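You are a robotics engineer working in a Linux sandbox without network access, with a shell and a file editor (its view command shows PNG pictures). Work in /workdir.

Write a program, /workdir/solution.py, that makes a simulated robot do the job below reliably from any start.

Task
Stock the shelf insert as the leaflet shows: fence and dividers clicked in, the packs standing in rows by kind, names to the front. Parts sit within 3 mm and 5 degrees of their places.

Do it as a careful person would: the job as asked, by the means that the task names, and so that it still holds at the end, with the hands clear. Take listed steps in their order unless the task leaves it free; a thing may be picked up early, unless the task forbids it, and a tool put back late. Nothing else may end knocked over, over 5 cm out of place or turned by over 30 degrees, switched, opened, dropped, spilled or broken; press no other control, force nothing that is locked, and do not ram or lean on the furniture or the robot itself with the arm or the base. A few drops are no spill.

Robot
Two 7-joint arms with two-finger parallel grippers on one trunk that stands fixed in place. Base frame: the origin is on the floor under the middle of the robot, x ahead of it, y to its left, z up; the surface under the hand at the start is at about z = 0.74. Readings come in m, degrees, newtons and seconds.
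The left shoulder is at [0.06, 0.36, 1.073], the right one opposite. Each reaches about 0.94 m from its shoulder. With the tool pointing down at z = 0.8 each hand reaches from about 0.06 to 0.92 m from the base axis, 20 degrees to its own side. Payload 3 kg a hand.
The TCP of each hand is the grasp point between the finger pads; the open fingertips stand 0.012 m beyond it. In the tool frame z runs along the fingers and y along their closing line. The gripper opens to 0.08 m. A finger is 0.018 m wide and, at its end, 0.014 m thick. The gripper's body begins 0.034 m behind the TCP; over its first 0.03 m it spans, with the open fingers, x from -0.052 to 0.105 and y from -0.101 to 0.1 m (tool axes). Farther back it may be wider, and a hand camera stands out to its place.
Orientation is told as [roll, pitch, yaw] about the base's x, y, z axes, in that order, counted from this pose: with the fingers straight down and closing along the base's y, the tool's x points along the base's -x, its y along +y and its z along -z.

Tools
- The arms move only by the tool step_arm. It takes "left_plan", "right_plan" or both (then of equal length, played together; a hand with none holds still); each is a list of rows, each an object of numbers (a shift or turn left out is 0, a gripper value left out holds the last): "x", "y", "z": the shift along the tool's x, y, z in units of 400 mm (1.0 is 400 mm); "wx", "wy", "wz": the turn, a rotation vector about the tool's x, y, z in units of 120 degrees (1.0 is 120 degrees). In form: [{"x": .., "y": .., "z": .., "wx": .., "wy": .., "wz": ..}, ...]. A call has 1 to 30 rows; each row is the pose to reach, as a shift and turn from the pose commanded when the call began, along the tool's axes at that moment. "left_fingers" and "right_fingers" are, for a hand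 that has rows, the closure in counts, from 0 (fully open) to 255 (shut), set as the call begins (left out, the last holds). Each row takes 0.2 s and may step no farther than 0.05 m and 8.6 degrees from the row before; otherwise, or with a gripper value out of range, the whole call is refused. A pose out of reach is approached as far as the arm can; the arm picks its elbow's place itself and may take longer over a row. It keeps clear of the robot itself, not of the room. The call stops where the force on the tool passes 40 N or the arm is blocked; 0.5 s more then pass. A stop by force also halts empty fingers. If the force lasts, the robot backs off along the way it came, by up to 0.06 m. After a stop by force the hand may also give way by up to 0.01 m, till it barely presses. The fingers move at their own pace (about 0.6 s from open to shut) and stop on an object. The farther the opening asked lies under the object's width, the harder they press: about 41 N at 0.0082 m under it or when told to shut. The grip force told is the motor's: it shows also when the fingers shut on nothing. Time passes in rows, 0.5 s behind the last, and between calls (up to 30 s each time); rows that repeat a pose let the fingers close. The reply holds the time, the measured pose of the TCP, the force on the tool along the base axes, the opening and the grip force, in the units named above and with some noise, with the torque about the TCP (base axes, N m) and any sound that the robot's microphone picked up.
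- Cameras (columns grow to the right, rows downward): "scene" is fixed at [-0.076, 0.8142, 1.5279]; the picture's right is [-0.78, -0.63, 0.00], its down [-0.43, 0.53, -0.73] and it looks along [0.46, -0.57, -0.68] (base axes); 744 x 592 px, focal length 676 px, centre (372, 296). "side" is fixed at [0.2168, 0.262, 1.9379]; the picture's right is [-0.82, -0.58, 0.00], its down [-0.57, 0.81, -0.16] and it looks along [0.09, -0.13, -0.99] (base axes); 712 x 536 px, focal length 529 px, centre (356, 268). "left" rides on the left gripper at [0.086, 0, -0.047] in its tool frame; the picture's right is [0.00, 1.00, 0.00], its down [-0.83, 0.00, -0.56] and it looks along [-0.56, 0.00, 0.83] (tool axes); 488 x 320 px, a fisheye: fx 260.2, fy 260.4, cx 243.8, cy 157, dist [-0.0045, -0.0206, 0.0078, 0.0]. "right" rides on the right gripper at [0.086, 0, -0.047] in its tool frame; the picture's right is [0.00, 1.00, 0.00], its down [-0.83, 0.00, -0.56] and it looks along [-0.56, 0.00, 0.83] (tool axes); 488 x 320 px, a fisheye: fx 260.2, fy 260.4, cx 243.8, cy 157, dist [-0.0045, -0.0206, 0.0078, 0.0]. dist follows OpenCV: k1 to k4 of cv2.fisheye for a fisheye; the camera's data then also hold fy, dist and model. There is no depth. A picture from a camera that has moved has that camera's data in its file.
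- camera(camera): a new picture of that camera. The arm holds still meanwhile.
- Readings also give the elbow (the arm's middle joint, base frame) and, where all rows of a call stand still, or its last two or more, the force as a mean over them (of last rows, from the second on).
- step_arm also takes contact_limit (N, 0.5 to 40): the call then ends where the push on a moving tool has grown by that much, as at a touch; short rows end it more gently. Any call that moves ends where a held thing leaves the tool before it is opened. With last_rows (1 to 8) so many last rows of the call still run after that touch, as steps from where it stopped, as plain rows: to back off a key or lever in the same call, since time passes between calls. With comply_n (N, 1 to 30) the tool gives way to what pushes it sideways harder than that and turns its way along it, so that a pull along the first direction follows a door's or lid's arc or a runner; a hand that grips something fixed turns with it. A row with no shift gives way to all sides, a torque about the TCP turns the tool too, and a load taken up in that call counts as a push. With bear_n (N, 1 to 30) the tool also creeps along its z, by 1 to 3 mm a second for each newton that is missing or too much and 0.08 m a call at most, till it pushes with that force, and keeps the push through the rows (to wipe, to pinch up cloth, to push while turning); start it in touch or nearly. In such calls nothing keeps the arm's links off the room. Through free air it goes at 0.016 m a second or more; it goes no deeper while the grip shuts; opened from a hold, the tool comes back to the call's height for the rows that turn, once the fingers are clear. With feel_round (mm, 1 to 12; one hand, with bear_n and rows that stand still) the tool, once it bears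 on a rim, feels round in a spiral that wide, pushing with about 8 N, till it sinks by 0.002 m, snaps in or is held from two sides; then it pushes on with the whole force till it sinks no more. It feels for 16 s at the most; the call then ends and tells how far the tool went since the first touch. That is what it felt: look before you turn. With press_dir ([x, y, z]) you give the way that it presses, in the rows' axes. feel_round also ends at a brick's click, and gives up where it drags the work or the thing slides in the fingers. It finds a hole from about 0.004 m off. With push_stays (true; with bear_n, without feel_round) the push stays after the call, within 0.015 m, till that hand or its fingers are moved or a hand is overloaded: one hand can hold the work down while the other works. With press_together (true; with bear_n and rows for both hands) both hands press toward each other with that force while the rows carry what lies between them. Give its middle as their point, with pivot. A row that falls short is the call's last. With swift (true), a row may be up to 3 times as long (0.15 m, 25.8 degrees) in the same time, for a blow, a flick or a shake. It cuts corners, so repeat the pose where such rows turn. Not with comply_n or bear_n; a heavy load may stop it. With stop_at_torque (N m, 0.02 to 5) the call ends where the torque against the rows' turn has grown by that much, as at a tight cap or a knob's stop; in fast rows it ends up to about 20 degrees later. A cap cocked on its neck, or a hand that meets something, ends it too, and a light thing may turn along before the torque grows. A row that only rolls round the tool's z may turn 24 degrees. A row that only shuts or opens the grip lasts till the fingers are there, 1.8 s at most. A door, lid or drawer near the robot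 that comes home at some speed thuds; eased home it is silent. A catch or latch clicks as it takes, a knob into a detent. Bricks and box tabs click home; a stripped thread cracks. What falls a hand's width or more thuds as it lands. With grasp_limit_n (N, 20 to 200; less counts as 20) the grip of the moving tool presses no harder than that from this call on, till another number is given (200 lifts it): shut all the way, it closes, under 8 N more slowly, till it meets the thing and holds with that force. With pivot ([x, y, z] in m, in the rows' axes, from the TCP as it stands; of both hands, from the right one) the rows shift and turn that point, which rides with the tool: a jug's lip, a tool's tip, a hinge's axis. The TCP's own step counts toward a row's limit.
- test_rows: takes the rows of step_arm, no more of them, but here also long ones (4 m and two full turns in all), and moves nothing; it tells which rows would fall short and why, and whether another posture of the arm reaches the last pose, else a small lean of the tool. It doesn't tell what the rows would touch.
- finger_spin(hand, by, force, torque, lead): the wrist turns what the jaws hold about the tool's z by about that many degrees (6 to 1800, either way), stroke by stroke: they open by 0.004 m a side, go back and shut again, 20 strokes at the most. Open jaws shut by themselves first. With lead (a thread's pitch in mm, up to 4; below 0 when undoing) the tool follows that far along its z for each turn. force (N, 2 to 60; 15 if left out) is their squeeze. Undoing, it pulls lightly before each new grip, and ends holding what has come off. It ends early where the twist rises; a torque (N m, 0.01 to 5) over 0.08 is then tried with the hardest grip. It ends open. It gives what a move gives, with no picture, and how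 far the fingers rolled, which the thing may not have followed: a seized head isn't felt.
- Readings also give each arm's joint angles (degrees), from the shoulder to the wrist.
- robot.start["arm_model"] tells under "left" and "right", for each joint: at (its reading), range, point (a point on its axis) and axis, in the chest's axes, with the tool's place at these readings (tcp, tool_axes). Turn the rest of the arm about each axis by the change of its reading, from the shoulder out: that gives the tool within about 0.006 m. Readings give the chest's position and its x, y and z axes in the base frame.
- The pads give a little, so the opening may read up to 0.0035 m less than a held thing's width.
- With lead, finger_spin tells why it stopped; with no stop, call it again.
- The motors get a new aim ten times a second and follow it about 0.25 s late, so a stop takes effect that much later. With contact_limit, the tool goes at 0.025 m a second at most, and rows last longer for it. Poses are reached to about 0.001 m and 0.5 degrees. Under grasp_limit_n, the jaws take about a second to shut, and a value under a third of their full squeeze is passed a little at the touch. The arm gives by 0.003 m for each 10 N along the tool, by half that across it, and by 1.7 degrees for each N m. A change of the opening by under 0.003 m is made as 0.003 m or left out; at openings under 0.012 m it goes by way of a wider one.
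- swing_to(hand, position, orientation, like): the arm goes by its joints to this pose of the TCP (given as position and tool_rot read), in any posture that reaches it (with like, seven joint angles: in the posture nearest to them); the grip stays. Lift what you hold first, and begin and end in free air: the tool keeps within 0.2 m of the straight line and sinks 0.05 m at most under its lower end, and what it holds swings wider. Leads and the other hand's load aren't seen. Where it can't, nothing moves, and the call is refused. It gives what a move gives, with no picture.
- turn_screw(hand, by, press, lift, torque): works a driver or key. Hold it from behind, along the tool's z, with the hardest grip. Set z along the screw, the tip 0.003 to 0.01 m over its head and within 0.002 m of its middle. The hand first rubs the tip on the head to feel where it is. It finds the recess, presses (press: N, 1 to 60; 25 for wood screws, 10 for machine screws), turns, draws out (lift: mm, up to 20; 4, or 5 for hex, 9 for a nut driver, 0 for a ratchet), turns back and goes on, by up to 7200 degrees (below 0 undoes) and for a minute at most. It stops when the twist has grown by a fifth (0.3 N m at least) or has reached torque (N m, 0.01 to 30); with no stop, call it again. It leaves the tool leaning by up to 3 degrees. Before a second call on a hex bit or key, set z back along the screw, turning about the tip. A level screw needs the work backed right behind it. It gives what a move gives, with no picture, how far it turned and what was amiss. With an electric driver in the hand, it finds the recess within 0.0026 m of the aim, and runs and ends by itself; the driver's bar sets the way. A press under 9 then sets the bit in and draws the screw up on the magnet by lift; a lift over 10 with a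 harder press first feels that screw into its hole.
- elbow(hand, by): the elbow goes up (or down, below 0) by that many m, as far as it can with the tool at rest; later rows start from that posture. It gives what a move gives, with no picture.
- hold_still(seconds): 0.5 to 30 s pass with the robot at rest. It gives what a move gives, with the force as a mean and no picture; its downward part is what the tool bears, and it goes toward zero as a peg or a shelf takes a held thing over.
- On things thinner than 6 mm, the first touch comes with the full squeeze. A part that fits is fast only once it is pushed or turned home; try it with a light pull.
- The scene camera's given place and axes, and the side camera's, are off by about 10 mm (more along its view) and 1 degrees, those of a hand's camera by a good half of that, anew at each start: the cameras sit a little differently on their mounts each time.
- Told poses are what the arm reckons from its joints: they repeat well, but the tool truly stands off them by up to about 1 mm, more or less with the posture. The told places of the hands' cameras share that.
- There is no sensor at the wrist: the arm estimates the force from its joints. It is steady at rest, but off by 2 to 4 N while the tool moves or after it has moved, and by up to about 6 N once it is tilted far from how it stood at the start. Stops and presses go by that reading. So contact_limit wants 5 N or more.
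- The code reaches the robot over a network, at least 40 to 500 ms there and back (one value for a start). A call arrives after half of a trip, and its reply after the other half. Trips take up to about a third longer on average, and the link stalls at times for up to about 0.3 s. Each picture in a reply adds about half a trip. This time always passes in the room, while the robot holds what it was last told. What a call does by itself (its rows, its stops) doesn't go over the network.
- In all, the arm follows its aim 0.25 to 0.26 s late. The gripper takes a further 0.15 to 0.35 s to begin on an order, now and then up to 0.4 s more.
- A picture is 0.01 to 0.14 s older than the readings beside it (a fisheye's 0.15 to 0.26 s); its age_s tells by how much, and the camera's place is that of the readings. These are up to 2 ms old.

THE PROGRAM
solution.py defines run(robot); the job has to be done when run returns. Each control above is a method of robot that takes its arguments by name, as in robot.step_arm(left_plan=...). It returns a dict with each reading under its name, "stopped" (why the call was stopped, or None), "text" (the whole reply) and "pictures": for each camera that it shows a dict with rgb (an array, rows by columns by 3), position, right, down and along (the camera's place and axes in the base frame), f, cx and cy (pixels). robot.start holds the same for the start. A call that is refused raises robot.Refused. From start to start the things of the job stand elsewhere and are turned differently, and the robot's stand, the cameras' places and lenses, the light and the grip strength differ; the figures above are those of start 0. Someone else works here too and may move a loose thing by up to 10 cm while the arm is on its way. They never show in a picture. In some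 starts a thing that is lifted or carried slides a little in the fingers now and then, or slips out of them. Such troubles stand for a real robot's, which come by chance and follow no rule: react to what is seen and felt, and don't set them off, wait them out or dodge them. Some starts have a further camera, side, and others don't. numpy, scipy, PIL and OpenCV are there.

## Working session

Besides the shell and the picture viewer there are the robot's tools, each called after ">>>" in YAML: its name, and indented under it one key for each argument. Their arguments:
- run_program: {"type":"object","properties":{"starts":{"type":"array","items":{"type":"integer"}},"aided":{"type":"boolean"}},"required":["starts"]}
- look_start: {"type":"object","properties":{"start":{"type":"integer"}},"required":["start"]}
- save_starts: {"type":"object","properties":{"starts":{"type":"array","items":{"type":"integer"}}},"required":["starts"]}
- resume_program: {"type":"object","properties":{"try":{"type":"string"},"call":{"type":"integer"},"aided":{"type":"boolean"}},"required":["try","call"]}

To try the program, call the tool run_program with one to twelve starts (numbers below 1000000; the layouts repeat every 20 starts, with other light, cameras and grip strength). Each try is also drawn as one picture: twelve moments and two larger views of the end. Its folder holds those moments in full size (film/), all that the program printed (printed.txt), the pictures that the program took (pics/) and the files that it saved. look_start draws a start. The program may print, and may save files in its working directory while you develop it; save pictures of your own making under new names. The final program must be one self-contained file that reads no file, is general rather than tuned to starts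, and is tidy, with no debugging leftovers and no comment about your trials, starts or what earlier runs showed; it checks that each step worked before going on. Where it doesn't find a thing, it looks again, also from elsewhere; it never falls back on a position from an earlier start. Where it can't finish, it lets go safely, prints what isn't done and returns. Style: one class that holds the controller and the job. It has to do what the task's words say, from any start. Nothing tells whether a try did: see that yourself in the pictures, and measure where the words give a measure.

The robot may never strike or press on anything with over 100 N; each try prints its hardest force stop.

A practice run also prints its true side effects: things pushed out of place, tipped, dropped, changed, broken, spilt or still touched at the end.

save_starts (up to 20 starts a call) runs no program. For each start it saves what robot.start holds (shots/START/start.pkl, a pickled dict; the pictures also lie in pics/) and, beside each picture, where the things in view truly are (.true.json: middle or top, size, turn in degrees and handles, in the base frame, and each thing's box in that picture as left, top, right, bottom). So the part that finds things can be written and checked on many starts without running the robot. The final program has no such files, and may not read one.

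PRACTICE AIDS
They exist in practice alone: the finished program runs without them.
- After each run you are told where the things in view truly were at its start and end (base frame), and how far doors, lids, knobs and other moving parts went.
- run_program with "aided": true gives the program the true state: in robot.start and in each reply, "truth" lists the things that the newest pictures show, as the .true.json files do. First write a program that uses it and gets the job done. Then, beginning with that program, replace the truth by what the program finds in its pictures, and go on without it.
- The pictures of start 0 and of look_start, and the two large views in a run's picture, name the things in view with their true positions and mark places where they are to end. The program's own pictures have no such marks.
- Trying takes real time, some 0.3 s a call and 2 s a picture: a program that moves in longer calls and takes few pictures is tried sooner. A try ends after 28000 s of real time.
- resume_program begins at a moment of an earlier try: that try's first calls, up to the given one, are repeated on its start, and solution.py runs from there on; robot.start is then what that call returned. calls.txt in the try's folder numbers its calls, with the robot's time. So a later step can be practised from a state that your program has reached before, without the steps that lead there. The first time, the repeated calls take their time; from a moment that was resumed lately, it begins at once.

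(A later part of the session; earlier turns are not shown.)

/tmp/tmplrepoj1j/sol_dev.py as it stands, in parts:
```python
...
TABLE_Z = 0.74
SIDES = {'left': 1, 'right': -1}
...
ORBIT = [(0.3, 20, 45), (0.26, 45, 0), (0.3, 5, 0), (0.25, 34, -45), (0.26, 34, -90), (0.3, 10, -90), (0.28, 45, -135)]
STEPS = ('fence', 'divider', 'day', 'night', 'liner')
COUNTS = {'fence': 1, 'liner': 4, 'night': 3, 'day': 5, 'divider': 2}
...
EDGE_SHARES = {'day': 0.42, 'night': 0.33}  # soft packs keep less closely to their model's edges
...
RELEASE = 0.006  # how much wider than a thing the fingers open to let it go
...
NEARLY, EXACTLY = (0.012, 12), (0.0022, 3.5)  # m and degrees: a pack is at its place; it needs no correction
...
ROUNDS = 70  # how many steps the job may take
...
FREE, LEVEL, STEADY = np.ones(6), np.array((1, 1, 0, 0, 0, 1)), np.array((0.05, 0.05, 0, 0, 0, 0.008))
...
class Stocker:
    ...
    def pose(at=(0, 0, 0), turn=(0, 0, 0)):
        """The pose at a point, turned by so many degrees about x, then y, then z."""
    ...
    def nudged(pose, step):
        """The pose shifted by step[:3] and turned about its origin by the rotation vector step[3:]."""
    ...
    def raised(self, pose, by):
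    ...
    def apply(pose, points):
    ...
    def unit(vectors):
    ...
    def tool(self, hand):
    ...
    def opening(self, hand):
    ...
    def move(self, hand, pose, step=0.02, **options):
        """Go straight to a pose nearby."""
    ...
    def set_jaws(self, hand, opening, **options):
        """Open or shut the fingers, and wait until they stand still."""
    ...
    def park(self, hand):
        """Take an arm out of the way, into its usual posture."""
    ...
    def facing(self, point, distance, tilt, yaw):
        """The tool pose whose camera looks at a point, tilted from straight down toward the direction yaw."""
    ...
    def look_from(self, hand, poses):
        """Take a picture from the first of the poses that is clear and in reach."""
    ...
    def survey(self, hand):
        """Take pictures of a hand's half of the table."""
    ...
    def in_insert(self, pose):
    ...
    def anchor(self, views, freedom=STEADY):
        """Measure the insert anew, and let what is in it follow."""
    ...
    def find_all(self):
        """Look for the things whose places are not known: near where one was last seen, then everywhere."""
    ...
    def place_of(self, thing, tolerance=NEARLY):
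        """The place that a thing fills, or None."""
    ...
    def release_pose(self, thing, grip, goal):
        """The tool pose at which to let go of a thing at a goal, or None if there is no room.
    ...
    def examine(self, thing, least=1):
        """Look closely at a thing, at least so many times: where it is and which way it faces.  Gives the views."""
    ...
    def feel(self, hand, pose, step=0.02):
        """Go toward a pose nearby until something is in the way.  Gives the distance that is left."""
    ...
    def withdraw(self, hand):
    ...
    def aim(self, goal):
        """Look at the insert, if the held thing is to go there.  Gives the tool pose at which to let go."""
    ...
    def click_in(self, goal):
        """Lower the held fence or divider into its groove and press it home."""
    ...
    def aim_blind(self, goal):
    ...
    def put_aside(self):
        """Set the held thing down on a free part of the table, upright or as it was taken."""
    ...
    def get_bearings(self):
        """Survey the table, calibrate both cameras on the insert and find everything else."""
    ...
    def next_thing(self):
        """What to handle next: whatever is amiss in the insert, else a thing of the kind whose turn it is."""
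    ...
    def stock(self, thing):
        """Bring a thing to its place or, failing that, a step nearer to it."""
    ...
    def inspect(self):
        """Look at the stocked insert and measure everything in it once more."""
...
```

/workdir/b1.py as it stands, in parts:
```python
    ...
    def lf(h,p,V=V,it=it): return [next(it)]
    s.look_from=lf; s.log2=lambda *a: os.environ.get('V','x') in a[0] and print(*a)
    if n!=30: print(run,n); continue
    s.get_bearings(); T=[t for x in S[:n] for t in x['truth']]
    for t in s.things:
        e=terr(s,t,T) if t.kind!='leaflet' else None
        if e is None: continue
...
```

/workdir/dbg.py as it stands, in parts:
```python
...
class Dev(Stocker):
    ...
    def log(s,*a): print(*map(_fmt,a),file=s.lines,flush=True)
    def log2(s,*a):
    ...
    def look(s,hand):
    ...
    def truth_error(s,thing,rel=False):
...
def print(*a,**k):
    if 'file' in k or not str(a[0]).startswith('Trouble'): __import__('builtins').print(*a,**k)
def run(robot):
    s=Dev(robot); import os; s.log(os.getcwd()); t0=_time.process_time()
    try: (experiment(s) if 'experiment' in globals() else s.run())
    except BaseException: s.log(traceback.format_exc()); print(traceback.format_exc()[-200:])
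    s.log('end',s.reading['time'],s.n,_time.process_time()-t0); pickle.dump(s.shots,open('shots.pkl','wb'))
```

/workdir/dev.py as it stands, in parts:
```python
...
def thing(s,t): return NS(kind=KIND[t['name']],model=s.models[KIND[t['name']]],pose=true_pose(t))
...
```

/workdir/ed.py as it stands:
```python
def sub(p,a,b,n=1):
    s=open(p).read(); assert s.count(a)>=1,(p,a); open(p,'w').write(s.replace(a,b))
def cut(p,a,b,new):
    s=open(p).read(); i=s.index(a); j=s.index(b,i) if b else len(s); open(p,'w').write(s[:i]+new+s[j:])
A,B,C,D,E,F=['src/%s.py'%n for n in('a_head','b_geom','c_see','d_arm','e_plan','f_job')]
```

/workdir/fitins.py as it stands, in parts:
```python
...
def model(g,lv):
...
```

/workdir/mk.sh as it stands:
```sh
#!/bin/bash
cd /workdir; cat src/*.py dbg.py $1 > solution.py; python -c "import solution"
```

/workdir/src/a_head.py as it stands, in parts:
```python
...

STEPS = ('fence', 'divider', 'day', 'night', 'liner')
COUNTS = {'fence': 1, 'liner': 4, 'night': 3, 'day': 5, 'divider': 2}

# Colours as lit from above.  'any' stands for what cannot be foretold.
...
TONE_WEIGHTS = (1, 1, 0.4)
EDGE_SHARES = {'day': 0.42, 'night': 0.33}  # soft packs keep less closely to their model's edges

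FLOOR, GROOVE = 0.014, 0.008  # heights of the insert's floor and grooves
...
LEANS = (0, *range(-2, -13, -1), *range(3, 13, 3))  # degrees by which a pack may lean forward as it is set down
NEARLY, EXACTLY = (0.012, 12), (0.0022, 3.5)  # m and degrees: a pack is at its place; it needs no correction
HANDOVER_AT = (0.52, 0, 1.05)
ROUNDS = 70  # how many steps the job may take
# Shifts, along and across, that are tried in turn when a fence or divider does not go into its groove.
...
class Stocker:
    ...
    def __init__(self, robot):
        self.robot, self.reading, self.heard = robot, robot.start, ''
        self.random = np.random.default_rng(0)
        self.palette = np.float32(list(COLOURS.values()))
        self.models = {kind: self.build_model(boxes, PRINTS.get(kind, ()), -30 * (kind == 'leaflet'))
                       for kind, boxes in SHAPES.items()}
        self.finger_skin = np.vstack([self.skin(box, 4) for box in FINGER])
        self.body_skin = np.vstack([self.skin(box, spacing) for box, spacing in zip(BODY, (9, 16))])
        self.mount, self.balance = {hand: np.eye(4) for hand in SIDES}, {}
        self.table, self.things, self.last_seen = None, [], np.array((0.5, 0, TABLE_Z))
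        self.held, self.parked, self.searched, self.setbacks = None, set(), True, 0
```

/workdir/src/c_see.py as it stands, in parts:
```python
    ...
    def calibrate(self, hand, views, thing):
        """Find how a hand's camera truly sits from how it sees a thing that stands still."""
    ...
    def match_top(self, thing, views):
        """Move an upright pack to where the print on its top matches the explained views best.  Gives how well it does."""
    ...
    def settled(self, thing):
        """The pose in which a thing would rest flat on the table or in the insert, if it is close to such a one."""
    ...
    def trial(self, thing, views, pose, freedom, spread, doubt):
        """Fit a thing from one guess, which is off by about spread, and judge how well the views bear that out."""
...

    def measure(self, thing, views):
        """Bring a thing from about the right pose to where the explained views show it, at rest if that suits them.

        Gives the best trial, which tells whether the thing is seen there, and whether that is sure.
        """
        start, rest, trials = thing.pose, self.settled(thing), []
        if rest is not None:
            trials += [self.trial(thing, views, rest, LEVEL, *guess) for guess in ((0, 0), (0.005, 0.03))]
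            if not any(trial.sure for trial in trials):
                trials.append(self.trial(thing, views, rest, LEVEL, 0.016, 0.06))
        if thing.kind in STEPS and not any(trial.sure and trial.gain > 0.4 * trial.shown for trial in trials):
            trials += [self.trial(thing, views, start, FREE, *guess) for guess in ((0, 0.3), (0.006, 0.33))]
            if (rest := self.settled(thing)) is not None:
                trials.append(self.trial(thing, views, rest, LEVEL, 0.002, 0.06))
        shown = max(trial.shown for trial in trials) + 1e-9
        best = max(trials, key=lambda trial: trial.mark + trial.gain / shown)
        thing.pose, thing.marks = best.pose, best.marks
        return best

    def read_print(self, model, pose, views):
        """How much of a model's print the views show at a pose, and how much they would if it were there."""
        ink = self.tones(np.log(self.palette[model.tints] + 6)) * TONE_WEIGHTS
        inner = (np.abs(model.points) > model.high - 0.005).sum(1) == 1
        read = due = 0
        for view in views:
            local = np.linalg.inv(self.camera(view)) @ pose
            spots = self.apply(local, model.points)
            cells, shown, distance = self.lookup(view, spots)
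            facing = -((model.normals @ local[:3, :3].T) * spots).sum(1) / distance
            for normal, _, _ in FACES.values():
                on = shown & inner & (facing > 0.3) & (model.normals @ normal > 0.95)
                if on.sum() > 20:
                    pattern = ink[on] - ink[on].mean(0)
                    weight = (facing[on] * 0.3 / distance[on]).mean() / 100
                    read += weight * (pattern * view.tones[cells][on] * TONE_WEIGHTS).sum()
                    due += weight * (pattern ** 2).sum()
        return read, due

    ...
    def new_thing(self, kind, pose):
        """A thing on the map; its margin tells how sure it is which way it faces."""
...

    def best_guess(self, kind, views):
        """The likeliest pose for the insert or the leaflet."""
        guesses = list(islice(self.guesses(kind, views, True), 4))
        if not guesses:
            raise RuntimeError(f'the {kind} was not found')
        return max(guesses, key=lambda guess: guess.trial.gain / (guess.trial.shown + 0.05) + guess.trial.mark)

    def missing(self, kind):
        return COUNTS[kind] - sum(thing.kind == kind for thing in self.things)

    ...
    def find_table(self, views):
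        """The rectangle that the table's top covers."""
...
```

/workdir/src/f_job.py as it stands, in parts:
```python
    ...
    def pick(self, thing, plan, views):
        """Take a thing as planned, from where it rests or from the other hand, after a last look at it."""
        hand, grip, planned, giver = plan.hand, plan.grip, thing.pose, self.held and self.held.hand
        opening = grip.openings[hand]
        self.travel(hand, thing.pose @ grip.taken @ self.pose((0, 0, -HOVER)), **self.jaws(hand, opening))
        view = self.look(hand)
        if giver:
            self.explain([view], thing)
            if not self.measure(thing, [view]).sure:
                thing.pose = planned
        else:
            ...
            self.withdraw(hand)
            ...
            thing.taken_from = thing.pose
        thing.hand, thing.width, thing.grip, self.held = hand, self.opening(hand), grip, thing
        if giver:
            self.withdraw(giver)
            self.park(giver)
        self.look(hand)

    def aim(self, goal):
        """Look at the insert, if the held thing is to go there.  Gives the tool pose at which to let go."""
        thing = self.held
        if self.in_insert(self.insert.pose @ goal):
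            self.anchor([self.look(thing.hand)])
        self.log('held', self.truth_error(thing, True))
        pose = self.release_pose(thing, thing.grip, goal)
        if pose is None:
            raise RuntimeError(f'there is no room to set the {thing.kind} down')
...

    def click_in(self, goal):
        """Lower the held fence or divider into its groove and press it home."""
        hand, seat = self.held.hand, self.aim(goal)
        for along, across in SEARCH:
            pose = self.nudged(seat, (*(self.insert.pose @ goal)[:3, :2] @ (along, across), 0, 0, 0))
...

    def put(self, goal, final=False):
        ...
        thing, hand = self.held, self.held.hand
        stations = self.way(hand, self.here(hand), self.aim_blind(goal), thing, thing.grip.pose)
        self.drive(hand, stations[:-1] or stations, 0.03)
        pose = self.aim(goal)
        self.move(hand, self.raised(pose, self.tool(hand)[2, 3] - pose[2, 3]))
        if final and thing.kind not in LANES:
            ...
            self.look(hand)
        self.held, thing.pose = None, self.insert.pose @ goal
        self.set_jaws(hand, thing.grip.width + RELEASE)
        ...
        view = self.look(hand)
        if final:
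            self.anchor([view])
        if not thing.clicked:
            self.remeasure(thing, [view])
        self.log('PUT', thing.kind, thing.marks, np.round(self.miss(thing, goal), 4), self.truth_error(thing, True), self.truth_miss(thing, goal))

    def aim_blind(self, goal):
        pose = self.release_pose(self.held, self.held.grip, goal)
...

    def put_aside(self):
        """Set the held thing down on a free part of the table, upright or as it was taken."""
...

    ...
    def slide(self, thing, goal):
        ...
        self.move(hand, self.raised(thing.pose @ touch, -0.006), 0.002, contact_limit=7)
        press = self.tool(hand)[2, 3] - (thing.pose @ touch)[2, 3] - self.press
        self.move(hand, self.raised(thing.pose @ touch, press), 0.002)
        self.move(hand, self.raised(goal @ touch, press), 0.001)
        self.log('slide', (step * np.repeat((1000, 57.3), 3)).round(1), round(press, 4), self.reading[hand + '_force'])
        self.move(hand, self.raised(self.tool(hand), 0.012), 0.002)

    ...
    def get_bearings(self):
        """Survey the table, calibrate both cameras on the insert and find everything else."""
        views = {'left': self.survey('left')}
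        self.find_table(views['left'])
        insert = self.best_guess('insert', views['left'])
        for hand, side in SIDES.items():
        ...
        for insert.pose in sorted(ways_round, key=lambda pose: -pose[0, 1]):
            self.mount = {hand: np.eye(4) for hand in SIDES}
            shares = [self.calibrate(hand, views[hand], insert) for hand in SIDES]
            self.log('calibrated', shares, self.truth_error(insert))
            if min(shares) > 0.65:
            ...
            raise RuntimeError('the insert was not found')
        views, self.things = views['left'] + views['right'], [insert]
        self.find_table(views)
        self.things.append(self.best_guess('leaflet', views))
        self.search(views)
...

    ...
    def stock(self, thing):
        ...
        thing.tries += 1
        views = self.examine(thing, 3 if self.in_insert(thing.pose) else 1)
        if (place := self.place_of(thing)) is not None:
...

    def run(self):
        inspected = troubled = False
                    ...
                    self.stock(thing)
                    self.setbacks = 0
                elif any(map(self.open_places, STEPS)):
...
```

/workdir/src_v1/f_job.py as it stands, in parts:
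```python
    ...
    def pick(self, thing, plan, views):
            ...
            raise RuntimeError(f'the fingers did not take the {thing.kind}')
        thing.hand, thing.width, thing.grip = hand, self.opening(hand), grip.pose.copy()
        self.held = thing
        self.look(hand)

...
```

```bash
cd /workdir && cat rp.py && cat > /tmp/e1.py <<'EOF'
from ed import *
sub(A,"EDGE_SHARES = {'day': 0.42, 'night': 0.33}  # soft packs keep less closely to their model's edges",
"""EDGE_SHARES = {'day': 0.42, 'night': 0.33}  # soft packs keep less closely to their model's edges
SOFT = tuple(EDGE_SHARES)""")
sub(C,"""        thing.pose, thing.marks = best.pose, best.marks
        return best
""","""        for thing.pose in (best.pose, first_rest) if thing.kind in SOFT else ():
            if thing.pose is not None and thing.pose[2, 2] > 0.999 and (score := self.match_top(thing, views)) > 0.7:
                best.pose, best.seen, best.marks = thing.pose, True, best.marks + (round(float(score), 2),)
                break
        thing.pose, thing.marks = best.pose, best.marks
        return best
""")
sub(C,"""        start, rest, trials = thing.pose, self.settled(thing), []
        if rest is not None:
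            trials += [self.trial(thing, views, rest, LEVEL, *guess) for guess in ((0, 0), (0.005, 0.03))]
            if not any(trial.sure for trial in trials):
                trials.append(self.trial(thing, views, rest, LEVEL, 0.016, 0.06))
""","""        start, first_rest, trials = thing.pose, self.settled(thing), []
        if first_rest is not None:
            trials += [self.trial(thing, views, first_rest, LEVEL, *guess) for guess in ((0, 0), (0.005, 0.03))]
            if not any(trial.sure for trial in trials):
                trials.append(self.trial(thing, views, first_rest, LEVEL, 0.016, 0.06))
""")
cut(C,"    def best_guess(","    def missing(",'''    def find_insert(self, hand, views):
        """Find the insert: the white thing whose edges agree best in all views, once the camera is calibrated on it."""
        found = []
        for guess, turn in product(list(islice(self.guesses('insert', views, True), 3)), (0, 180)):
            insert = self.new_thing('insert', guess.pose @ self.pose(turn=(0, 0, turn)))
            found.append((self.calibrate(hand, views, insert), insert))
            self.log2('insert', found[-1][0], True, insert.pose[:3, 3].round(3), (0,0,0), turn)
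            self.mount[hand] = np.eye(4)
        if not found:
            raise RuntimeError('the insert was not found')
        return max(found, key=lambda pair: pair[0])[1]

    def find_leaflet(self, views):
        guesses = islice(self.guesses('leaflet', views, True), 4)
        self.things += sorted(guesses, key=lambda guess: guess.trial.gain / (guess.trial.shown + 0.05) + guess.trial.mark)[-1:]

''')
cut(F,"        insert = self.best_guess('insert'","        views, self.things = views['left']",'''        insert = self.find_insert('left', views['left'])
        for hand, side in SIDES.items():
            views[hand] = views.get(hand) or self.survey(hand)
            for distance, tilt, yaw in ORBIT:
                views[hand] += self.look_from(hand, [self.facing(insert.pose[:3, 3] + (-0.02, 0, 0.01), distance, tilt, yaw * side)])
        shares = [self.calibrate(hand, views[hand], insert) for hand in SIDES]
        self.log('calibrated', shares, self.truth_error(insert))
        if min(shares) < 0.65:
            raise RuntimeError('the insert was not found')
''')
sub(F,"self.things.append(self.best_guess('leaflet', views))","self.find_leaflet(views)")
sub(F,"""        views = {'left': self.survey('left')}
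""","""        self.mount = {hand: np.eye(4) for hand in SIDES}
        views = {'left': self.survey('left')}
""")
EOF
python /tmp/e1.py 2>&1 || PYTHONPATH=. python /tmp/e1.py
export OMP_NUM_THREADS=1
(V=insert python b1.py 015_start45 014_start41 014_start42 014_start43 > /tmp/o1 2>&1 &  V=insert python b1.py 014_start44 014_start46 014_start49 014_start52 > /tmp/o2 2>&1; wait); cat /tmp/o1 /tmp/o2 | grep -v "^insert True"
```

```text
from dev import *
from mont import mont
class R0:
    start={}
def load(run):
    s=Stocker(R0()); s.log=s.log2=lambda *a:None; s.table=np.array([[.25,-.7],[1,.7]]); S=pickle.load(open(f'runs/{run}/shots.pkl','rb'))
    for h in M.SIDES:
        x=[x for x in S if x['hand']==h]; s.develop(h,x[0]["pic"],[]); s.mount[h]=x[-1]['mount']
    return s,S
def at(s,S,i,truth=False):
    x=S[i]; v=s.develop(x["hand"],x["pic"],s.hand_parts(x["tool"],x["width"])+(s.hand_parts(*x["other"]) if "other" in x else [])); s.held=None
    s.things=[NS(kind=k,model=s.models[k],pose=p.copy(),held=h,margin=0,clicked=False) for k,p,h in x['things']]
    for t in s.things:
        if t.held: s.held=t; t.hand=x['hand']; t.grip=np.linalg.inv(t.pose)@x['tool']
    return v
def wire(s,v,things,sc=2,reach=3):
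    im=cv2.resize(v.rgb.clip(0,255).astype('u1')[...,::-1],None,fx=sc,fy=sc,interpolation=cv2.INTER_CUBIC)
    for t in things:
        P,a,ac,n=s.match_edges(t,v,reach)
        for q,r in zip(s.pixels(v,s.apply(t.pose,P)),a):
            cv2.circle(im,tuple(np.int32((q+.5)*sc)),1,(0,255,0),-1); cv2.line(im,tuple(np.int32((q+.5)*sc)),tuple(np.int32((r+.5)*sc)),(0,0,255),1)
    return im
if __name__=='__main__':
    s,S=load(sys.argv[1]); ims=[]; idx=[int(a) for a in sys.argv[2:]]
    for i in idx: v=at(s,S,i); ims.append(wire(s,v,s.things,1.5))
    mont(ims,'v/m.png',2,labels=idx)
Traceback (most recent call last):
  File "/workdir/b1.py", line 12, in <module>
    s,S=load(run); t0=time.time(); n=next(i for i,x in enumerate(S) if len(x['things'])>1)
                                     ~~~~^^^^^^^^^^^^^^^^^^^^^^^^^^^^^^^^^^^^^^^^^^^^^^^^^
StopIteration
insert 0.9098786828422877 True [ 0.533 -0.051  0.74 ] (0, 0, 0) 0
insert 0.4317375886524823 True [ 0.536 -0.054  0.74 ] (0, 0, 0) 180
insert 0.05639913232104121 True [ 0.636 -0.05   0.74 ] (0, 0, 0) 0
insert 0.051639344262295085 True [ 0.636 -0.049  0.74 ] (0, 0, 0) 180
insert 0.2575 True [ 0.952 -0.159  0.74 ] (0, 0, 0) 0
insert 0.27328431372549017 True [ 0.953 -0.158  0.74 ] (0, 0, 0) 180
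Traceback (most recent call last):
  File "/workdir/b1.py", line 23, in <module>
    else: ST[t.kind].append([*np.abs(e[:3]),*t.marks])
                                             ^^^^^^^
AttributeError: 'types.SimpleNamespace' object has no attribute 'marks'
```

```bash
cd /workdir && python - <<'EOF'
from ed import *
sub('b1.py',"n=next(i for i,x in enumerate(S) if len(x['things'])>1)","n=next((i for i,x in enumerate(S) if len(x['things'])>1),len(S))")
sub('b1.py',"if t.kind!='leaflet' else None","if t.kind not in('leaflet','insert') else None")
sub('b1.py',"*t.marks])","*t.marks[:5]])")
sub('b1.py',"s.log2=lambda *a: os.environ.get('V','x') in a[0] and print(*a)","s.log2=lambda *a: os.environ.get('V','x') in a[0] and (print(round(a[1],2),end=' ') if a[0]=='insert' and a[1] is not True else a[0]!='insert' and print(*a))")
sub('b1.py',"    if n!=30: print(run,n); continue\n","    if n!=30: print(run,n); s.find_table(V[:8]); print(s.find_insert('left',V[:8]).pose[:3,3]); continue\n")
EOF
export OMP_NUM_THREADS=1
time (V=insert python b1.py 015_start45 014_start41 014_start42 014_start43 014_start53 014_start54 > /tmp/o1 2>&1 &  V=insert python b1.py 014_start44 014_start46 014_start49 014_start52 014_start55 014_start57 > /tmp/o2 2>&1; wait); cat /tmp/o1 /tmp/o2
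```

```text
015_start45 19
0.41 0.43 0.37 0.84 0.08 0.07 [0.43415967 0.05022255 0.74      ]
0.86 0.36 0.45 0.5 0.14 0.09 41 [] 32; 0.42 0.85 0.46 0.51 0.46 0.51 42 [] 33; 0.47 0.48 0.44 0.92 0.47 0.48 43 [] 33; 0.42 0.95 0.44 0.52 0.1 0.07 53 [] 33; 0.39 0.81 0.47 0.5 0.47 0.5 54 [] 34; 
fence 5 max err [1.6 0.5 0. ] min marks [ 0.8   0.82  0.77  0.91 -0.  ] med [0.82 0.85 0.89 1.08 0.  ]
liner 20 max err [2.2 1.  0. ] min marks [0.55 0.69 0.77 0.63 0.41] med [0.78 0.82 0.92 0.94 0.55]
night 15 max err [2.2 1.9 0. ] min marks [0.42 0.64 0.45 0.89 0.51] med [0.63 0.75 0.55 1.05 0.69]
day 25 max err [2.1 1.1 0. ] min marks [0.64 0.74 0.57 0.82 0.5 ] med [0.8  0.84 0.71 1.08 0.72]
divider 10 max err [2.  1.1 0. ] min marks [0.73 0.8  0.73 0.97 0.  ] med [0.78 0.85 0.87 1.14 0.  ]
0.91 0.43 0.06 0.05 0.26 0.27 44 [] 35; 0.83 0.39 0.48 0.5 0.09 0.06   BAD 014_start46 fence [13.7  0.3  0.   0.3] 0.78 0.82 0.8 1.1 -0.0 0.03
46 [] 32; 0.89 0.42 0.3 0.32 0.1 0.07 49 [] 32; 0.41 0.84 0.4 0.42 0.41 0.46 52 [] 35; 0.38 0.81 0.46 0.51 0.46 0.51 55 [] 34; 0.45 0.9 0.3 0.35 0.49 0.57 57 [] 31; 
fence 5 max err [1.  1.2 0. ] min marks [ 0.78  0.8   0.82  0.91 -0.  ] med [0.8  0.84 0.97 1.06 0.  ]
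liner 24 max err [2.  1.2 0. ] min marks [0.62 0.64 0.8  0.78 0.43] med [0.78 0.81 0.92 1.   0.55]
night 18 max err [1.4 1.8 0. ] min marks [0.53 0.7  0.44 0.78 0.59] med [0.6  0.76 0.55 1.02 0.68]
day 30 max err [2.2 1.9 0. ] min marks [0.67 0.74 0.57 0.79 0.44] med [0.8  0.84 0.74 1.01 0.72]
divider 12 max err [2.8 1.6 0. ] min marks [0.75 0.81 0.69 1.04 0.  ] med [0.8  0.87 0.84 1.18 0.  ]
real	3m19.597s
user	6m6.009s
sys	0m1.824s
```

```bash
cd /workdir && cat > /tmp/e2.py <<'EOF'
from ed import *
cut(C,"    def measure(","    def read_print(",'''    def measure(self, thing, views):
        """Bring a thing from about the right pose to where the explained views show it, at rest if that suits them.

        Gives the best trial, which tells whether the thing is seen there, and whether that is sure.
        """
        start, rest, trials = thing.pose, self.settled(thing), []

        def best():
            shown = max(trial.shown for trial in trials) + 1e-9
            return max(trials, key=lambda trial: trial.mark + trial.gain / shown)

        def attempt(pose, freedom, spread, doubt):
            if pose is not None:
                trials.append(self.trial(thing, views, pose, freedom, spread, doubt))

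        attempt(rest, LEVEL, 0, 0)
        attempt(rest, LEVEL, 0.005, 0.03)
        if not any(trial.sure for trial in trials):
            attempt(rest, LEVEL, 0.016, 0.06)
        if trials and thing.kind in BLADES:
            for pose in [best().pose @ self.pose((shift, 0, 0)) for shift in (-0.016, -0.008, 0.008, 0.016)]:
                attempt(pose, LEVEL, 0, 0.02)
        if thing.kind in STEPS and not any(trial.sure and trial.gain > 0.4 * trial.shown for trial in trials):
            attempt(start, FREE, 0, 0.3)
            attempt(start, FREE, 0.006, 0.33)
            attempt(self.settled(thing), LEVEL, 0.002, 0.06)
        found = best()
        for thing.pose in (found.pose, rest) if thing.kind in SOFT else ():
            if thing.pose is not None and thing.pose[2, 2] > 0.999 and (score := self.match_top(thing, views)) > 0.7:
                found.pose, found.seen, found.marks = thing.pose, True, found.marks + (round(float(score), 2),)
                break
        thing.pose, thing.marks = found.pose, found.marks
        return found

''')
sub(A,"SOFT = tuple(EDGE_SHARES)\n","")
sub(A,"STEPS = ('fence', 'divider', 'day', 'night', 'liner')\n","STEPS = ('fence', 'divider', 'day', 'night', 'liner')\nBLADES, SOFT = ('fence', 'divider'), ('day', 'night')\n")
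sub(A,"(0.0022, 3.5)","(0.0019, 3.2)")
sub(A,"ROUNDS = 70","ROUNDS = 110")
sub(A,"HANDOVER_AT =","PRESS, LOST_MOTION = 0.0025, 0.001  # to slide a pack: how far the fingers press into it, and go beyond its place\nHANDOVER_AT =")
sub(F,"- self.press\n","- PRESS\n")
sub(F,"""        self.move(hand, self.raised(goal @ touch, press), 0.001)
""","""        self.move(hand, self.nudged(goal @ touch, (*self.unit(step[:2]) * LOST_MOTION, press, 0, 0, 0)), 0.001)
""")
sub(F,"views = self.examine(thing, 3 if self.in_insert(thing.pose) else 1)","views = self.examine(thing, 2 if self.in_insert(thing.pose) else 1)")
# one release-pose helper
cut(F,"    def aim(self","    def click_in(",'''    def aim(self, goal):
        """The tool pose at which to let go of the held thing at a goal."""
        pose = self.release_pose(self.held, self.held.grip, goal)
        if pose is None:
            raise RuntimeError(f'there is no room to set the {self.held.kind} down')
        return pose

''')
cut(F,"    def aim_blind(","    def put_aside(","")
sub(F,"self.aim_blind(goal)","self.aim(goal)")
sub(F,"""        pose = self.aim(goal)
        self.move(hand, self.raised(pose, self.tool""","""        if final:
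            self.anchor([self.look(hand)])
            self.log('held', self.truth_error(thing, True))
        pose = self.aim(goal)
        self.move(hand, self.raised(pose, self.tool""")
sub(F,"""        hand, seat = self.held.hand, self.aim(goal)
""","""        hand = self.held.hand
        self.anchor([self.look(hand)])
        seat = self.aim(goal)
""")
sub(F,"""            self.look(hand)
        self.held, thing.pose""","""        self.held, thing.pose""")
sub(F,"""            self.park(giver)
        self.look(hand)
""","""            self.park(giver)
""")
cut(F,"    def run(self):","def run(robot)",'''    def advance(self):
        """Take the next step of the job.  Tells whether there was one left."""
        if not self.things:
            self.get_bearings()
        elif not self.searched:
            self.find_all()
        elif thing := self.next_thing():
            self.stock(thing)
            self.setbacks, self.inspected = 0, self.inspected and self.place_of(thing) is not None
        elif any(map(self.open_places, STEPS)):
            self.setbacks, self.searched = self.setbacks + 3, False
        elif not self.inspected:
            self.inspect()
            self.inspected = True
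        else:
            return False
        return True

    def let_go(self):
        """Lower what is still held until it rests on something, and leave it there."""
        if thing := self.held:
            lowest = self.apply(thing.pose, thing.model.corners)[:, 2].min()
            self.feel(thing.hand, self.raised(self.tool(thing.hand), TABLE_Z - lowest))
            self.held = None
            self.set_jaws(thing.hand, thing.grip.width + RELEASE)
            self.withdraw(thing.hand)

    def attempt(self, action, *arguments):
        """Carry out an action.  Gives what it gives, or the trouble that cut it short."""
        try:
            return action(*arguments)
        except (RuntimeError, self.robot.Refused) as trouble:
            print(f'Trouble: {trouble}.')
            self.log('TROUBLE', str(trouble)[:110], self.reading['time'], 'pic', self.n)
            self.setbacks += 1
            return trouble

    def run(self):
        outcome = True
        for _ in range(ROUNDS):
            outcome = self.attempt(self.recover if isinstance(outcome, Exception) else self.advance)
            if outcome is False or self.setbacks > 9:
                break
        self.attempt(self.let_go)
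        for hand in SIDES:
            self.attempt(self.park, hand)
        for kind in STEPS:
            done = sum(thing.kind == kind and self.place_of(thing, ALLOWED) is not None for thing in self.things)
            print(f'{kind}: {done} of {COUNTS[kind]} in place' + ('.' if done == COUNTS[kind] else '; the rest is not done.'))


''')
sub(A,"NEARLY, EXACTLY = (0.012, 12), (0.0019, 3.2)  # m and degrees: a pack is at its place; it needs no correction",
 "# In m and degrees: a pack is at its place; it is as close to it as the task asks; it needs no correction.\nNEARLY, ALLOWED, EXACTLY = (0.012, 12), (0.003, 5), (0.0019, 3.2)")
sub(A,"self.held, self.parked, self.searched, self.setbacks = None, set(), True, 0","self.held, self.parked, self.searched, self.inspected, self.setbacks = None, set(), True, False, 0")
sub('dbg.py',"not str(a[0]).startswith('Trouble')","not (str(a[0]).startswith('Trouble') or str(a[0]).endswith('in place.'))")
EOF
PYTHONPATH=. python /tmp/e2.py && ./mk.sh && OMP_NUM_THREADS=1 python b1.py 014_start46
```

```text
46 [] 34; 
fence 1 max err [1.1 0.3 0. ] min marks [ 0.8   0.83  0.9   1.11 -0.  ] med [0.8  0.83 0.9  1.11 0.  ]
liner 4 max err [2.  1.2 0. ] min marks [0.62 0.64 0.8  0.89 0.52] med [0.78 0.8  0.94 1.   0.54]
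night 3 max err [0.9 1.6 0. ] min marks [0.58 0.72 0.47 0.81 0.65] med [0.58 0.75 0.49 0.99 0.68]
day 5 max err [1.1 1.5 0. ] min marks [0.79 0.84 0.63 0.83 0.67] med [0.81 0.87 0.74 0.95 0.77]
divider 2 max err [0.4 1.2 0. ] min marks [0.76 0.83 0.8  1.15 0.  ] med [0.8  0.86 0.84 1.18 0.  ]
```

```bash
cd /workdir && python - <<'EOF'
from ed import *
sub(F,"self.setbacks, self.inspected = 0, self.inspected and self.place_of(thing) is not None","self.setbacks = 0")
sub(F,"thing.hand, thing.width, thing.grip, self.held = hand, self.opening(hand), grip, thing\n","thing.hand, thing.width, thing.grip = hand, self.opening(hand), grip\n        self.held, self.inspected = thing, False\n")
EOF
./mk.sh
```

```text
(no output)
```

>>> run_program:
  starts: [60,64,68,73]
  aided: true

```text
start 60: the program ran to its end; ended at 206 s after 130 calls; force stops 0; side effects: none; picture: runs/016_start60/film.png
truly, at the start (base frame, m): small day pack middle [0.38, 0.346, 0.779], turned 0.0 degrees; slim liner carton middle [0.635, 0.277, 0.774], turned -178.0 degrees; small night pack middle [0.39, 0.433, 0.779], turned -158.0 degrees; small day pack middle [0.528, 0.418, 0.779], turned -176.0 degrees; slim liner carton middle [0.388, 0.622, 0.774], turned 56.0 degrees; small day pack middle [0.552, 0.487, 0.779], turned -1.0 degrees; small night pack middle [0.314, -0.242, 0.779], turned -3.0 degrees; small day pack middle [0.481, -0.252, 0.779], turned -170.0 degrees; slim liner carton middle [0.342, -0.319, 0.774], turned -176.0 degrees; small day pack middle [0.497, -0.326, 0.779], turned -1.0 degrees; small night pack middle [0.357, -0.407, 0.779], turned 164.0 degrees; slim liner carton middle [0.515, -0.42, 0.774], turned -146.0 degrees;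 front fence middle [0.591, 0.064, 0.758], turned -90.0 degrees; lane divider middle [0.445, 0.267, 0.745], turned 94.0 degrees; lane divider middle [0.446, -0.178, 0.766], turned -86.0 degrees; shelf insert leaflet middle [0.769, -0.038, 0.873], turned -103.0 degrees
truly, at the end (base frame, m): small day pack middle [0.38, 0.346, 0.779], turned 0.0 degrees; slim liner carton middle [0.635, 0.277, 0.774], turned -178.0 degrees; small night pack middle [0.39, 0.433, 0.779], turned -158.0 degrees; small day pack middle [0.528, 0.418, 0.779], turned -176.0 degrees; slim liner carton middle [0.388, 0.622, 0.774], turned 56.0 degrees; small day pack middle [0.552, 0.487, 0.779], turned -1.0 degrees; small night pack middle [0.314, -0.242, 0.779], turned -3.0 degrees; small day pack middle [0.481, -0.252, 0.779], turned -170.0 degrees; slim liner carton middle [0.342, -0.319, 0.774], turned -176.0 degrees; small day pack middle [0.497, -0.326, 0.779], turned -1.0 degrees; small night pack middle [0.357, -0.407, 0.779], turned 164.0 degrees; slim liner carton middle [0.515, -0.42, 0.774], turned -146.0 degrees; front fence middle [0.343, 0.05, 0.766], turned -90.0 degrees; lane divider middle [0.445, 0.267, 0.745], turned 94.0 degrees; lane divider middle [0.446, -0.156, 0.745], turned 90.0 degrees; shelf insert leaflet middle [0.769, -0.038, 0.873], turned -103.0 degrees
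kup
    return cells, shown & (distance < view.depth[cells] + 0.006), distance
                                      ^^^^^^^^^^
AttributeError: 'types.SimpleNamespace' object has no attribute 'depth'

start 64: the program ran to its end; ended at 1007 s after 550 calls; force stops 0; side effects: none; picture: runs/016_start64/film.png
truly, at the start (base frame, m): small day pack middle [0.444, 0.226, 0.779], turned -6.0 degrees; slim liner carton middle [0.834, 0.152, 0.774], turned -163.0 degrees; small night pack middle [0.446, 0.319, 0.779], turned -176.0 degrees; small day pack middle [0.589, 0.229, 0.779], turned 167.0 degrees; slim liner carton middle [0.611, 0.503, 0.774], turned -46.0 degrees; small day pack middle [0.658, 0.344, 0.779], turned 23.0 degrees; small night pack middle [0.439, -0.332, 0.779], turned 5.0 degrees; small day pack middle [0.582, -0.337, 0.779], turned 25.0 degrees; slim liner carton middle [0.424, -0.42, 0.774], turned 165.0 degrees; small day pack middle [0.619, -0.459, 0.779], turned 1.0 degrees; small night pack middle [0.461, -0.539, 0.779], turned 51.0 degrees; slim liner carton middle [0.615, -0.565, 0.774], turned 143.0 degrees; front fence middle [0.709, -0.006, 0.758], turned -89.0 degrees; lane divider middle [0.571, 0.167, 0.766], turned -96.0 degrees; lane divider middle [0.518, -0.263, 0.766], turned -89.0 degrees; shelf insert middle [0.534, -0.05, 0.761], turned -90.0 degrees
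truly, at the end (base frame, m): small day pack middle [0.467, 0.063, 0.793], turned -89.0 degrees; slim liner carton middle [0.834, 0.152, 0.774], turned -163.0 degrees; small night pack middle [0.543, -0.047, 0.793], turned -90.0 degrees; small day pack middle [0.509, 0.063, 0.793], turned -90.0 degrees; slim liner carton middle [0.577, -0.163, 0.788], turned -90.0 degrees; small day pack middle [0.547, 0.064, 0.793], turned -89.0 degrees; small night pack middle [0.477, -0.052, 0.793], turned -89.0 degrees; small day pack middle [0.59, 0.062, 0.793], turned -89.0 degrees; slim liner carton middle [0.471, -0.164, 0.788], turned -90.0 degrees; small day pack middle [0.631, 0.064, 0.793], turned -90.0 degrees; small night pack middle [0.617, -0.05, 0.793], turned -90.0 degrees; slim liner carton middle [0.523, -0.164, 0.788], turned -89.0 degrees; front fence middle [0.443, -0.05, 0.766], turned -90.0 degrees; lane divider middle [0.553, 0.007, 0.774], turned -90.0 degrees; lane divider middle [0.553, -0.107, 0.774], turned -90.0 degrees
liner: 3 of 4 in place; the rest is not done.

start 68: the program ran to its end; ended at 1051 s after 689 calls; force stops 1, the hardest at 40 N; side effects: none; picture: runs/016_start68/film.png
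truly, at the start (base frame, m): small day pack middle [0.336, 0.282, 0.779], turned 6.0 degrees; slim liner carton middle [0.534, 0.542, 0.774], turned -173.0 degrees; small night pack middle [0.364, 0.38, 0.779], turned -158.0 degrees; small day pack middle [0.511, 0.307, 0.779], turned -151.0 degrees; slim liner carton middle [0.5, 0.427, 0.774], turned 21.0 degrees; small day pack middle [0.64, 0.413, 0.779], turned -23.0 degrees; small night pack middle [0.332, -0.299, 0.779], turned 8.0 degrees; small day pack middle [0.473, -0.275, 0.779], turned 179.0 degrees; slim liner carton middle [0.273, -0.413, 0.774], turned 91.0 degrees; small day pack middle [0.477, -0.396, 0.779], turned -179.0 degrees; small night pack middle [0.372, -0.466, 0.779], turned 175.0 degrees; slim liner carton middle [0.729, -0.4, 0.774], turned -47.0 degrees; front fence middle [0.616, -0.086, 0.758], turned -93.0 degrees; lane divider middle [0.458, 0.214, 0.766], turned -86.0 degrees; lane divider middle [0.475, -0.213, 0.766], turned -84.0 degrees; shelf insert middle [0.434, 0.0, 0.761], turned -90.0 degrees
truly, at the end (base frame, m): small day pack middle [0.366, 0.114, 0.793], turned -89.0 degrees; slim liner carton middle [0.472, -0.112, 0.788], turned -92.0 degrees; small night pack middle [0.445, -0.001, 0.793], turned -90.0 degrees; small day pack middle [0.406, 0.114, 0.793], turned -89.0 degrees; slim liner carton middle [0.422, -0.112, 0.788], turned -91.0 degrees; small day pack middle [0.449, 0.114, 0.793], turned -90.0 degrees; small night pack middle [0.379, -0.002, 0.793], turned -90.0 degrees; small day pack middle [0.49, 0.113, 0.793], turned -89.0 degrees; slim liner carton middle [0.527, -0.113, 0.788], turned -90.0 degrees; small day pack middle [0.531, 0.113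, 0.793], turned -89.0 degrees; small night pack middle [0.516, -0.001, 0.793], turned -89.0 degrees; slim liner carton middle [0.373, -0.115, 0.788], turned -90.0 degrees; front fence middle [0.343, 0.0, 0.766], turned -90.0 degrees; lane divider middle [0.453, 0.057, 0.774], turned -90.0 degrees; lane divider middle [0.453, -0.057, 0.774], turned -90.0 degrees; shelf insert middle [0.434, 0.0, 0.761], turned -90.0 degrees
kup
    return cells, shown & (distance < view.depth[cells] + 0.006), distance
                                      ^^^^^^^^^^
AttributeError: 'types.SimpleNamespace' object has no attribute 'depth'

start 73: the program ran to its end; ended at 1108 s after 615 calls; force stops 1, the hardest at 40 N; side effects: none; picture: runs/016_start73/film.png
truly, at the start (base frame, m): small day pack middle [0.386, 0.224, 0.779], turned -3.0 degrees; slim liner carton middle [0.321, -0.012, 0.774], turned -90.0 degrees; small night pack middle [0.397, 0.307, 0.779], turned 6.0 degrees; small day pack middle [0.566, 0.328, 0.779], turned 175.0 degrees; slim liner carton middle [0.386, 0.415, 0.774], turned 91.0 degrees; small day pack middle [0.689, 0.292, 0.779], turned 11.0 degrees; small night pack middle [0.395, -0.326, 0.779], turned 1.0 degrees; small day pack middle [0.546, -0.347, 0.779], turned -177.0 degrees; slim liner carton middle [0.485, -0.432, 0.774], turned -156.0 degrees; small day pack middle [0.621, -0.436, 0.779], turned -13.0 degrees; small night pack middle [0.416, -0.546, 0.779], turned -158.0 degrees; slim liner carton middle [0.637, -0.58, 0.774], turned -82.0 degrees; front fence middle [0.661, -0.091, 0.758], turned -86.0 degrees; lane divider middle [0.488, 0.173, 0.766], turned -87.0 degrees; lane divider middle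 [0.51, -0.269, 0.766], turned -88.0 degrees; shelf insert leaflet middle [0.826, 0.001, 0.873], turned -96.0 degrees
truly, at the end (base frame, m): small day pack middle [0.415, 0.064, 0.793], turned -90.0 degrees; slim liner carton middle [0.321, -0.012, 0.774], turned -90.0 degrees; small night pack middle [0.504, -0.043, 0.811], turned -92.0 degrees; small day pack middle [0.457, 0.064, 0.793], turned -90.0 degrees; slim liner carton middle [0.386, 0.415, 0.774], turned 91.0 degrees; small day pack middle [0.504, 0.071, 0.793], turned -84.0 degrees; small night pack middle [0.432, -0.051, 0.793], turned -90.0 degrees; small day pack middle [0.542, 0.064, 0.793], turned -87.0 degrees; slim liner carton middle [0.485, -0.432, 0.774], turned -156.0 degrees; small day pack middle [0.581, 0.063, 0.793], turned -89.0 degrees; small night pack middle [0.676, -0.341, 0.779], turned -60.0 degrees; slim liner carton middle [0.637, -0.58, 0.774], turned -82.0 degrees; front fence middle [0.393, -0.05, 0.766], turned -90.0 degrees; lane divider middle [0.503, 0.007, 0.774], turned 90.0 degrees; lane divider middle [0.503, -0.107, 0.774], turned -90.0 degrees
night: 1 of 3 in place; the rest is not done.
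liner: 0 of 4 in place; the rest is not done.
```

```bash
cd /workdir; cut -c1-190 runs/016_start60/log.txt | grep -v "^anchor" | head -60
```

```text
/workdir/runs/016_start60
 guess insert True False [0.442 0.051 0.74] (0.78 0.79 0.32 1.32 -0 0) 0.67
 guess insert True False [0.801 -0.042 0.74] (0.74 0.75 0.39 0.68 -0 0) 0.64
 guess insert True False [0.809 -0.008 0.74] (0.73 0.75 0.36 0.86 -0 0) 0.59
calibrated (0.8882 0.8725) err[-0.1 0.3 0 -0]
 guess leaflet True False [0.777 0.072 0.873] (0.36 0.74 0.43 0.82 0 0) 0.39
 guess day True False [0.716 -0.224 0.78] (0.69 0.81 0.33 0.36 0.02 0.03) 0.64
 guess day True False [0.716 -0.224 0.78] (0.66 0.8 0.33 0.37 0.02 0.03) 0.57
 guess divider True False [0.448 0.25 0.766] (0.7 0.82 0.3 1.03 0 0) 0.56
 guess divider True False [0.448 0.251 0.766] (0.62 0.78 0.26 1.12 0 0) 0.41
== fence [0.592 0.065 0.758] 95.9 pic 30
examine fence (0.85 0.87 0.99 0.21 0 0) inf err[-0.4 -1.9 0 0.4]
examine fence (0.84 0.86 0.83 0.41 0 0) inf err[0.8 -1.9 0 0.3]
plan left -0.28 0 0.004 0.011 [0 0 0.019] [0 0 -1] [(0 0 -1) (0.343 0.05 0.785)]
hover (0.84 0.86 0.87 0.56 -0 0) err[0.9 -1.9 0 0.4] [0.1 0 0 0 0 0.1]
held err[0.9 -1.8 -0.2 -0.1]
touch 0 0 0.0135 (3.8 -0.4 0.4) err[-0.3 -1.2 -0.5 -0.1]tilt3
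touch 0.0015 0 0.0105 (0.8 -0.6 1.8) err[-0 -2 -0.5 -0.1]tilt4
touch -0.0015 0 0.0007 (0.3 1.2 1.2) err[0.4 -1.4 -0.3 0]
press (-0.3 3 -2.2) True -0.0006
PUT fence (0.84 0.86 0.87 0.56 -0 0) [0 0] err[0.5 0 0 -0] TRUE[-0.5 0 0 -90 0]
== divider [0.446 -0.178 0.766] 174.1 pic 36
examine divider (0.54 0.7 0.85 0.24 0 0) inf err[-0.4 1.1 0 0.9]
examine divider (0.58 0.73 0.79 0.45 0 0.02) inf err[-0.5 0.3 0 0.9]
plan right -0.24 0 0.004 0.011 [0 0 0.027] [0 0 -1] [(0 0 -1) (0.454 -0.007 0.801)]
hover (0.65 0.77 0.9 0.61 0 0) err[-1.4 0.3 0 0.5] [-0.9 0 0 0 0 -0.4]
TROUBLE the divider slipped out of the fingers 195.9 pic 39
Traceback (most recent call last):
  File "solution.py", line 1600, in run
    try: (experiment(s) if 'experiment' in globals() else s.run())
                                                          ~~~~~^^
  File "solution.py", line 1532, in run
    outcome = self.attempt(self.recover if isinstance(outcome, Exception) else self.advance)
  File "solution.py", line 1522, in attempt
    return action(*arguments)
  File "solution.py", line 1497, in advance
    self.find_all()
    ~~~~~~~~~~~~~^^
  File "solution.py", line 1014, in find_all
    self.anchor(self.best_views(views, self.insert.pose[:3, 3], 4), LEVEL)
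                ~~~~~~~~~~~~~~~^^^^^^^^^^^^^^^^^^^^^^^^^^^^^^^^^^^
  File "solution.py", line 511, in best_views
    _, shown, distance = self.lookup(view, self.apply(np.linalg.inv(self.camera(view)), around))
                         ~~~~~~~~~~~^^^^^^^^^^^^^^^^^^^^^^^^^^^^^^^^^^^^^^^^^^^^^^^^^^^^^^^^^^^^
  File "solution.py", line 384, in lookup
    return cells, shown & (distance < view.depth[cells] + 0.006), distance
                                      ^^^^^^^^^^
AttributeError: 'types.SimpleNamespace' object has no attribute 'depth'

end 205.5 42 54.3
```

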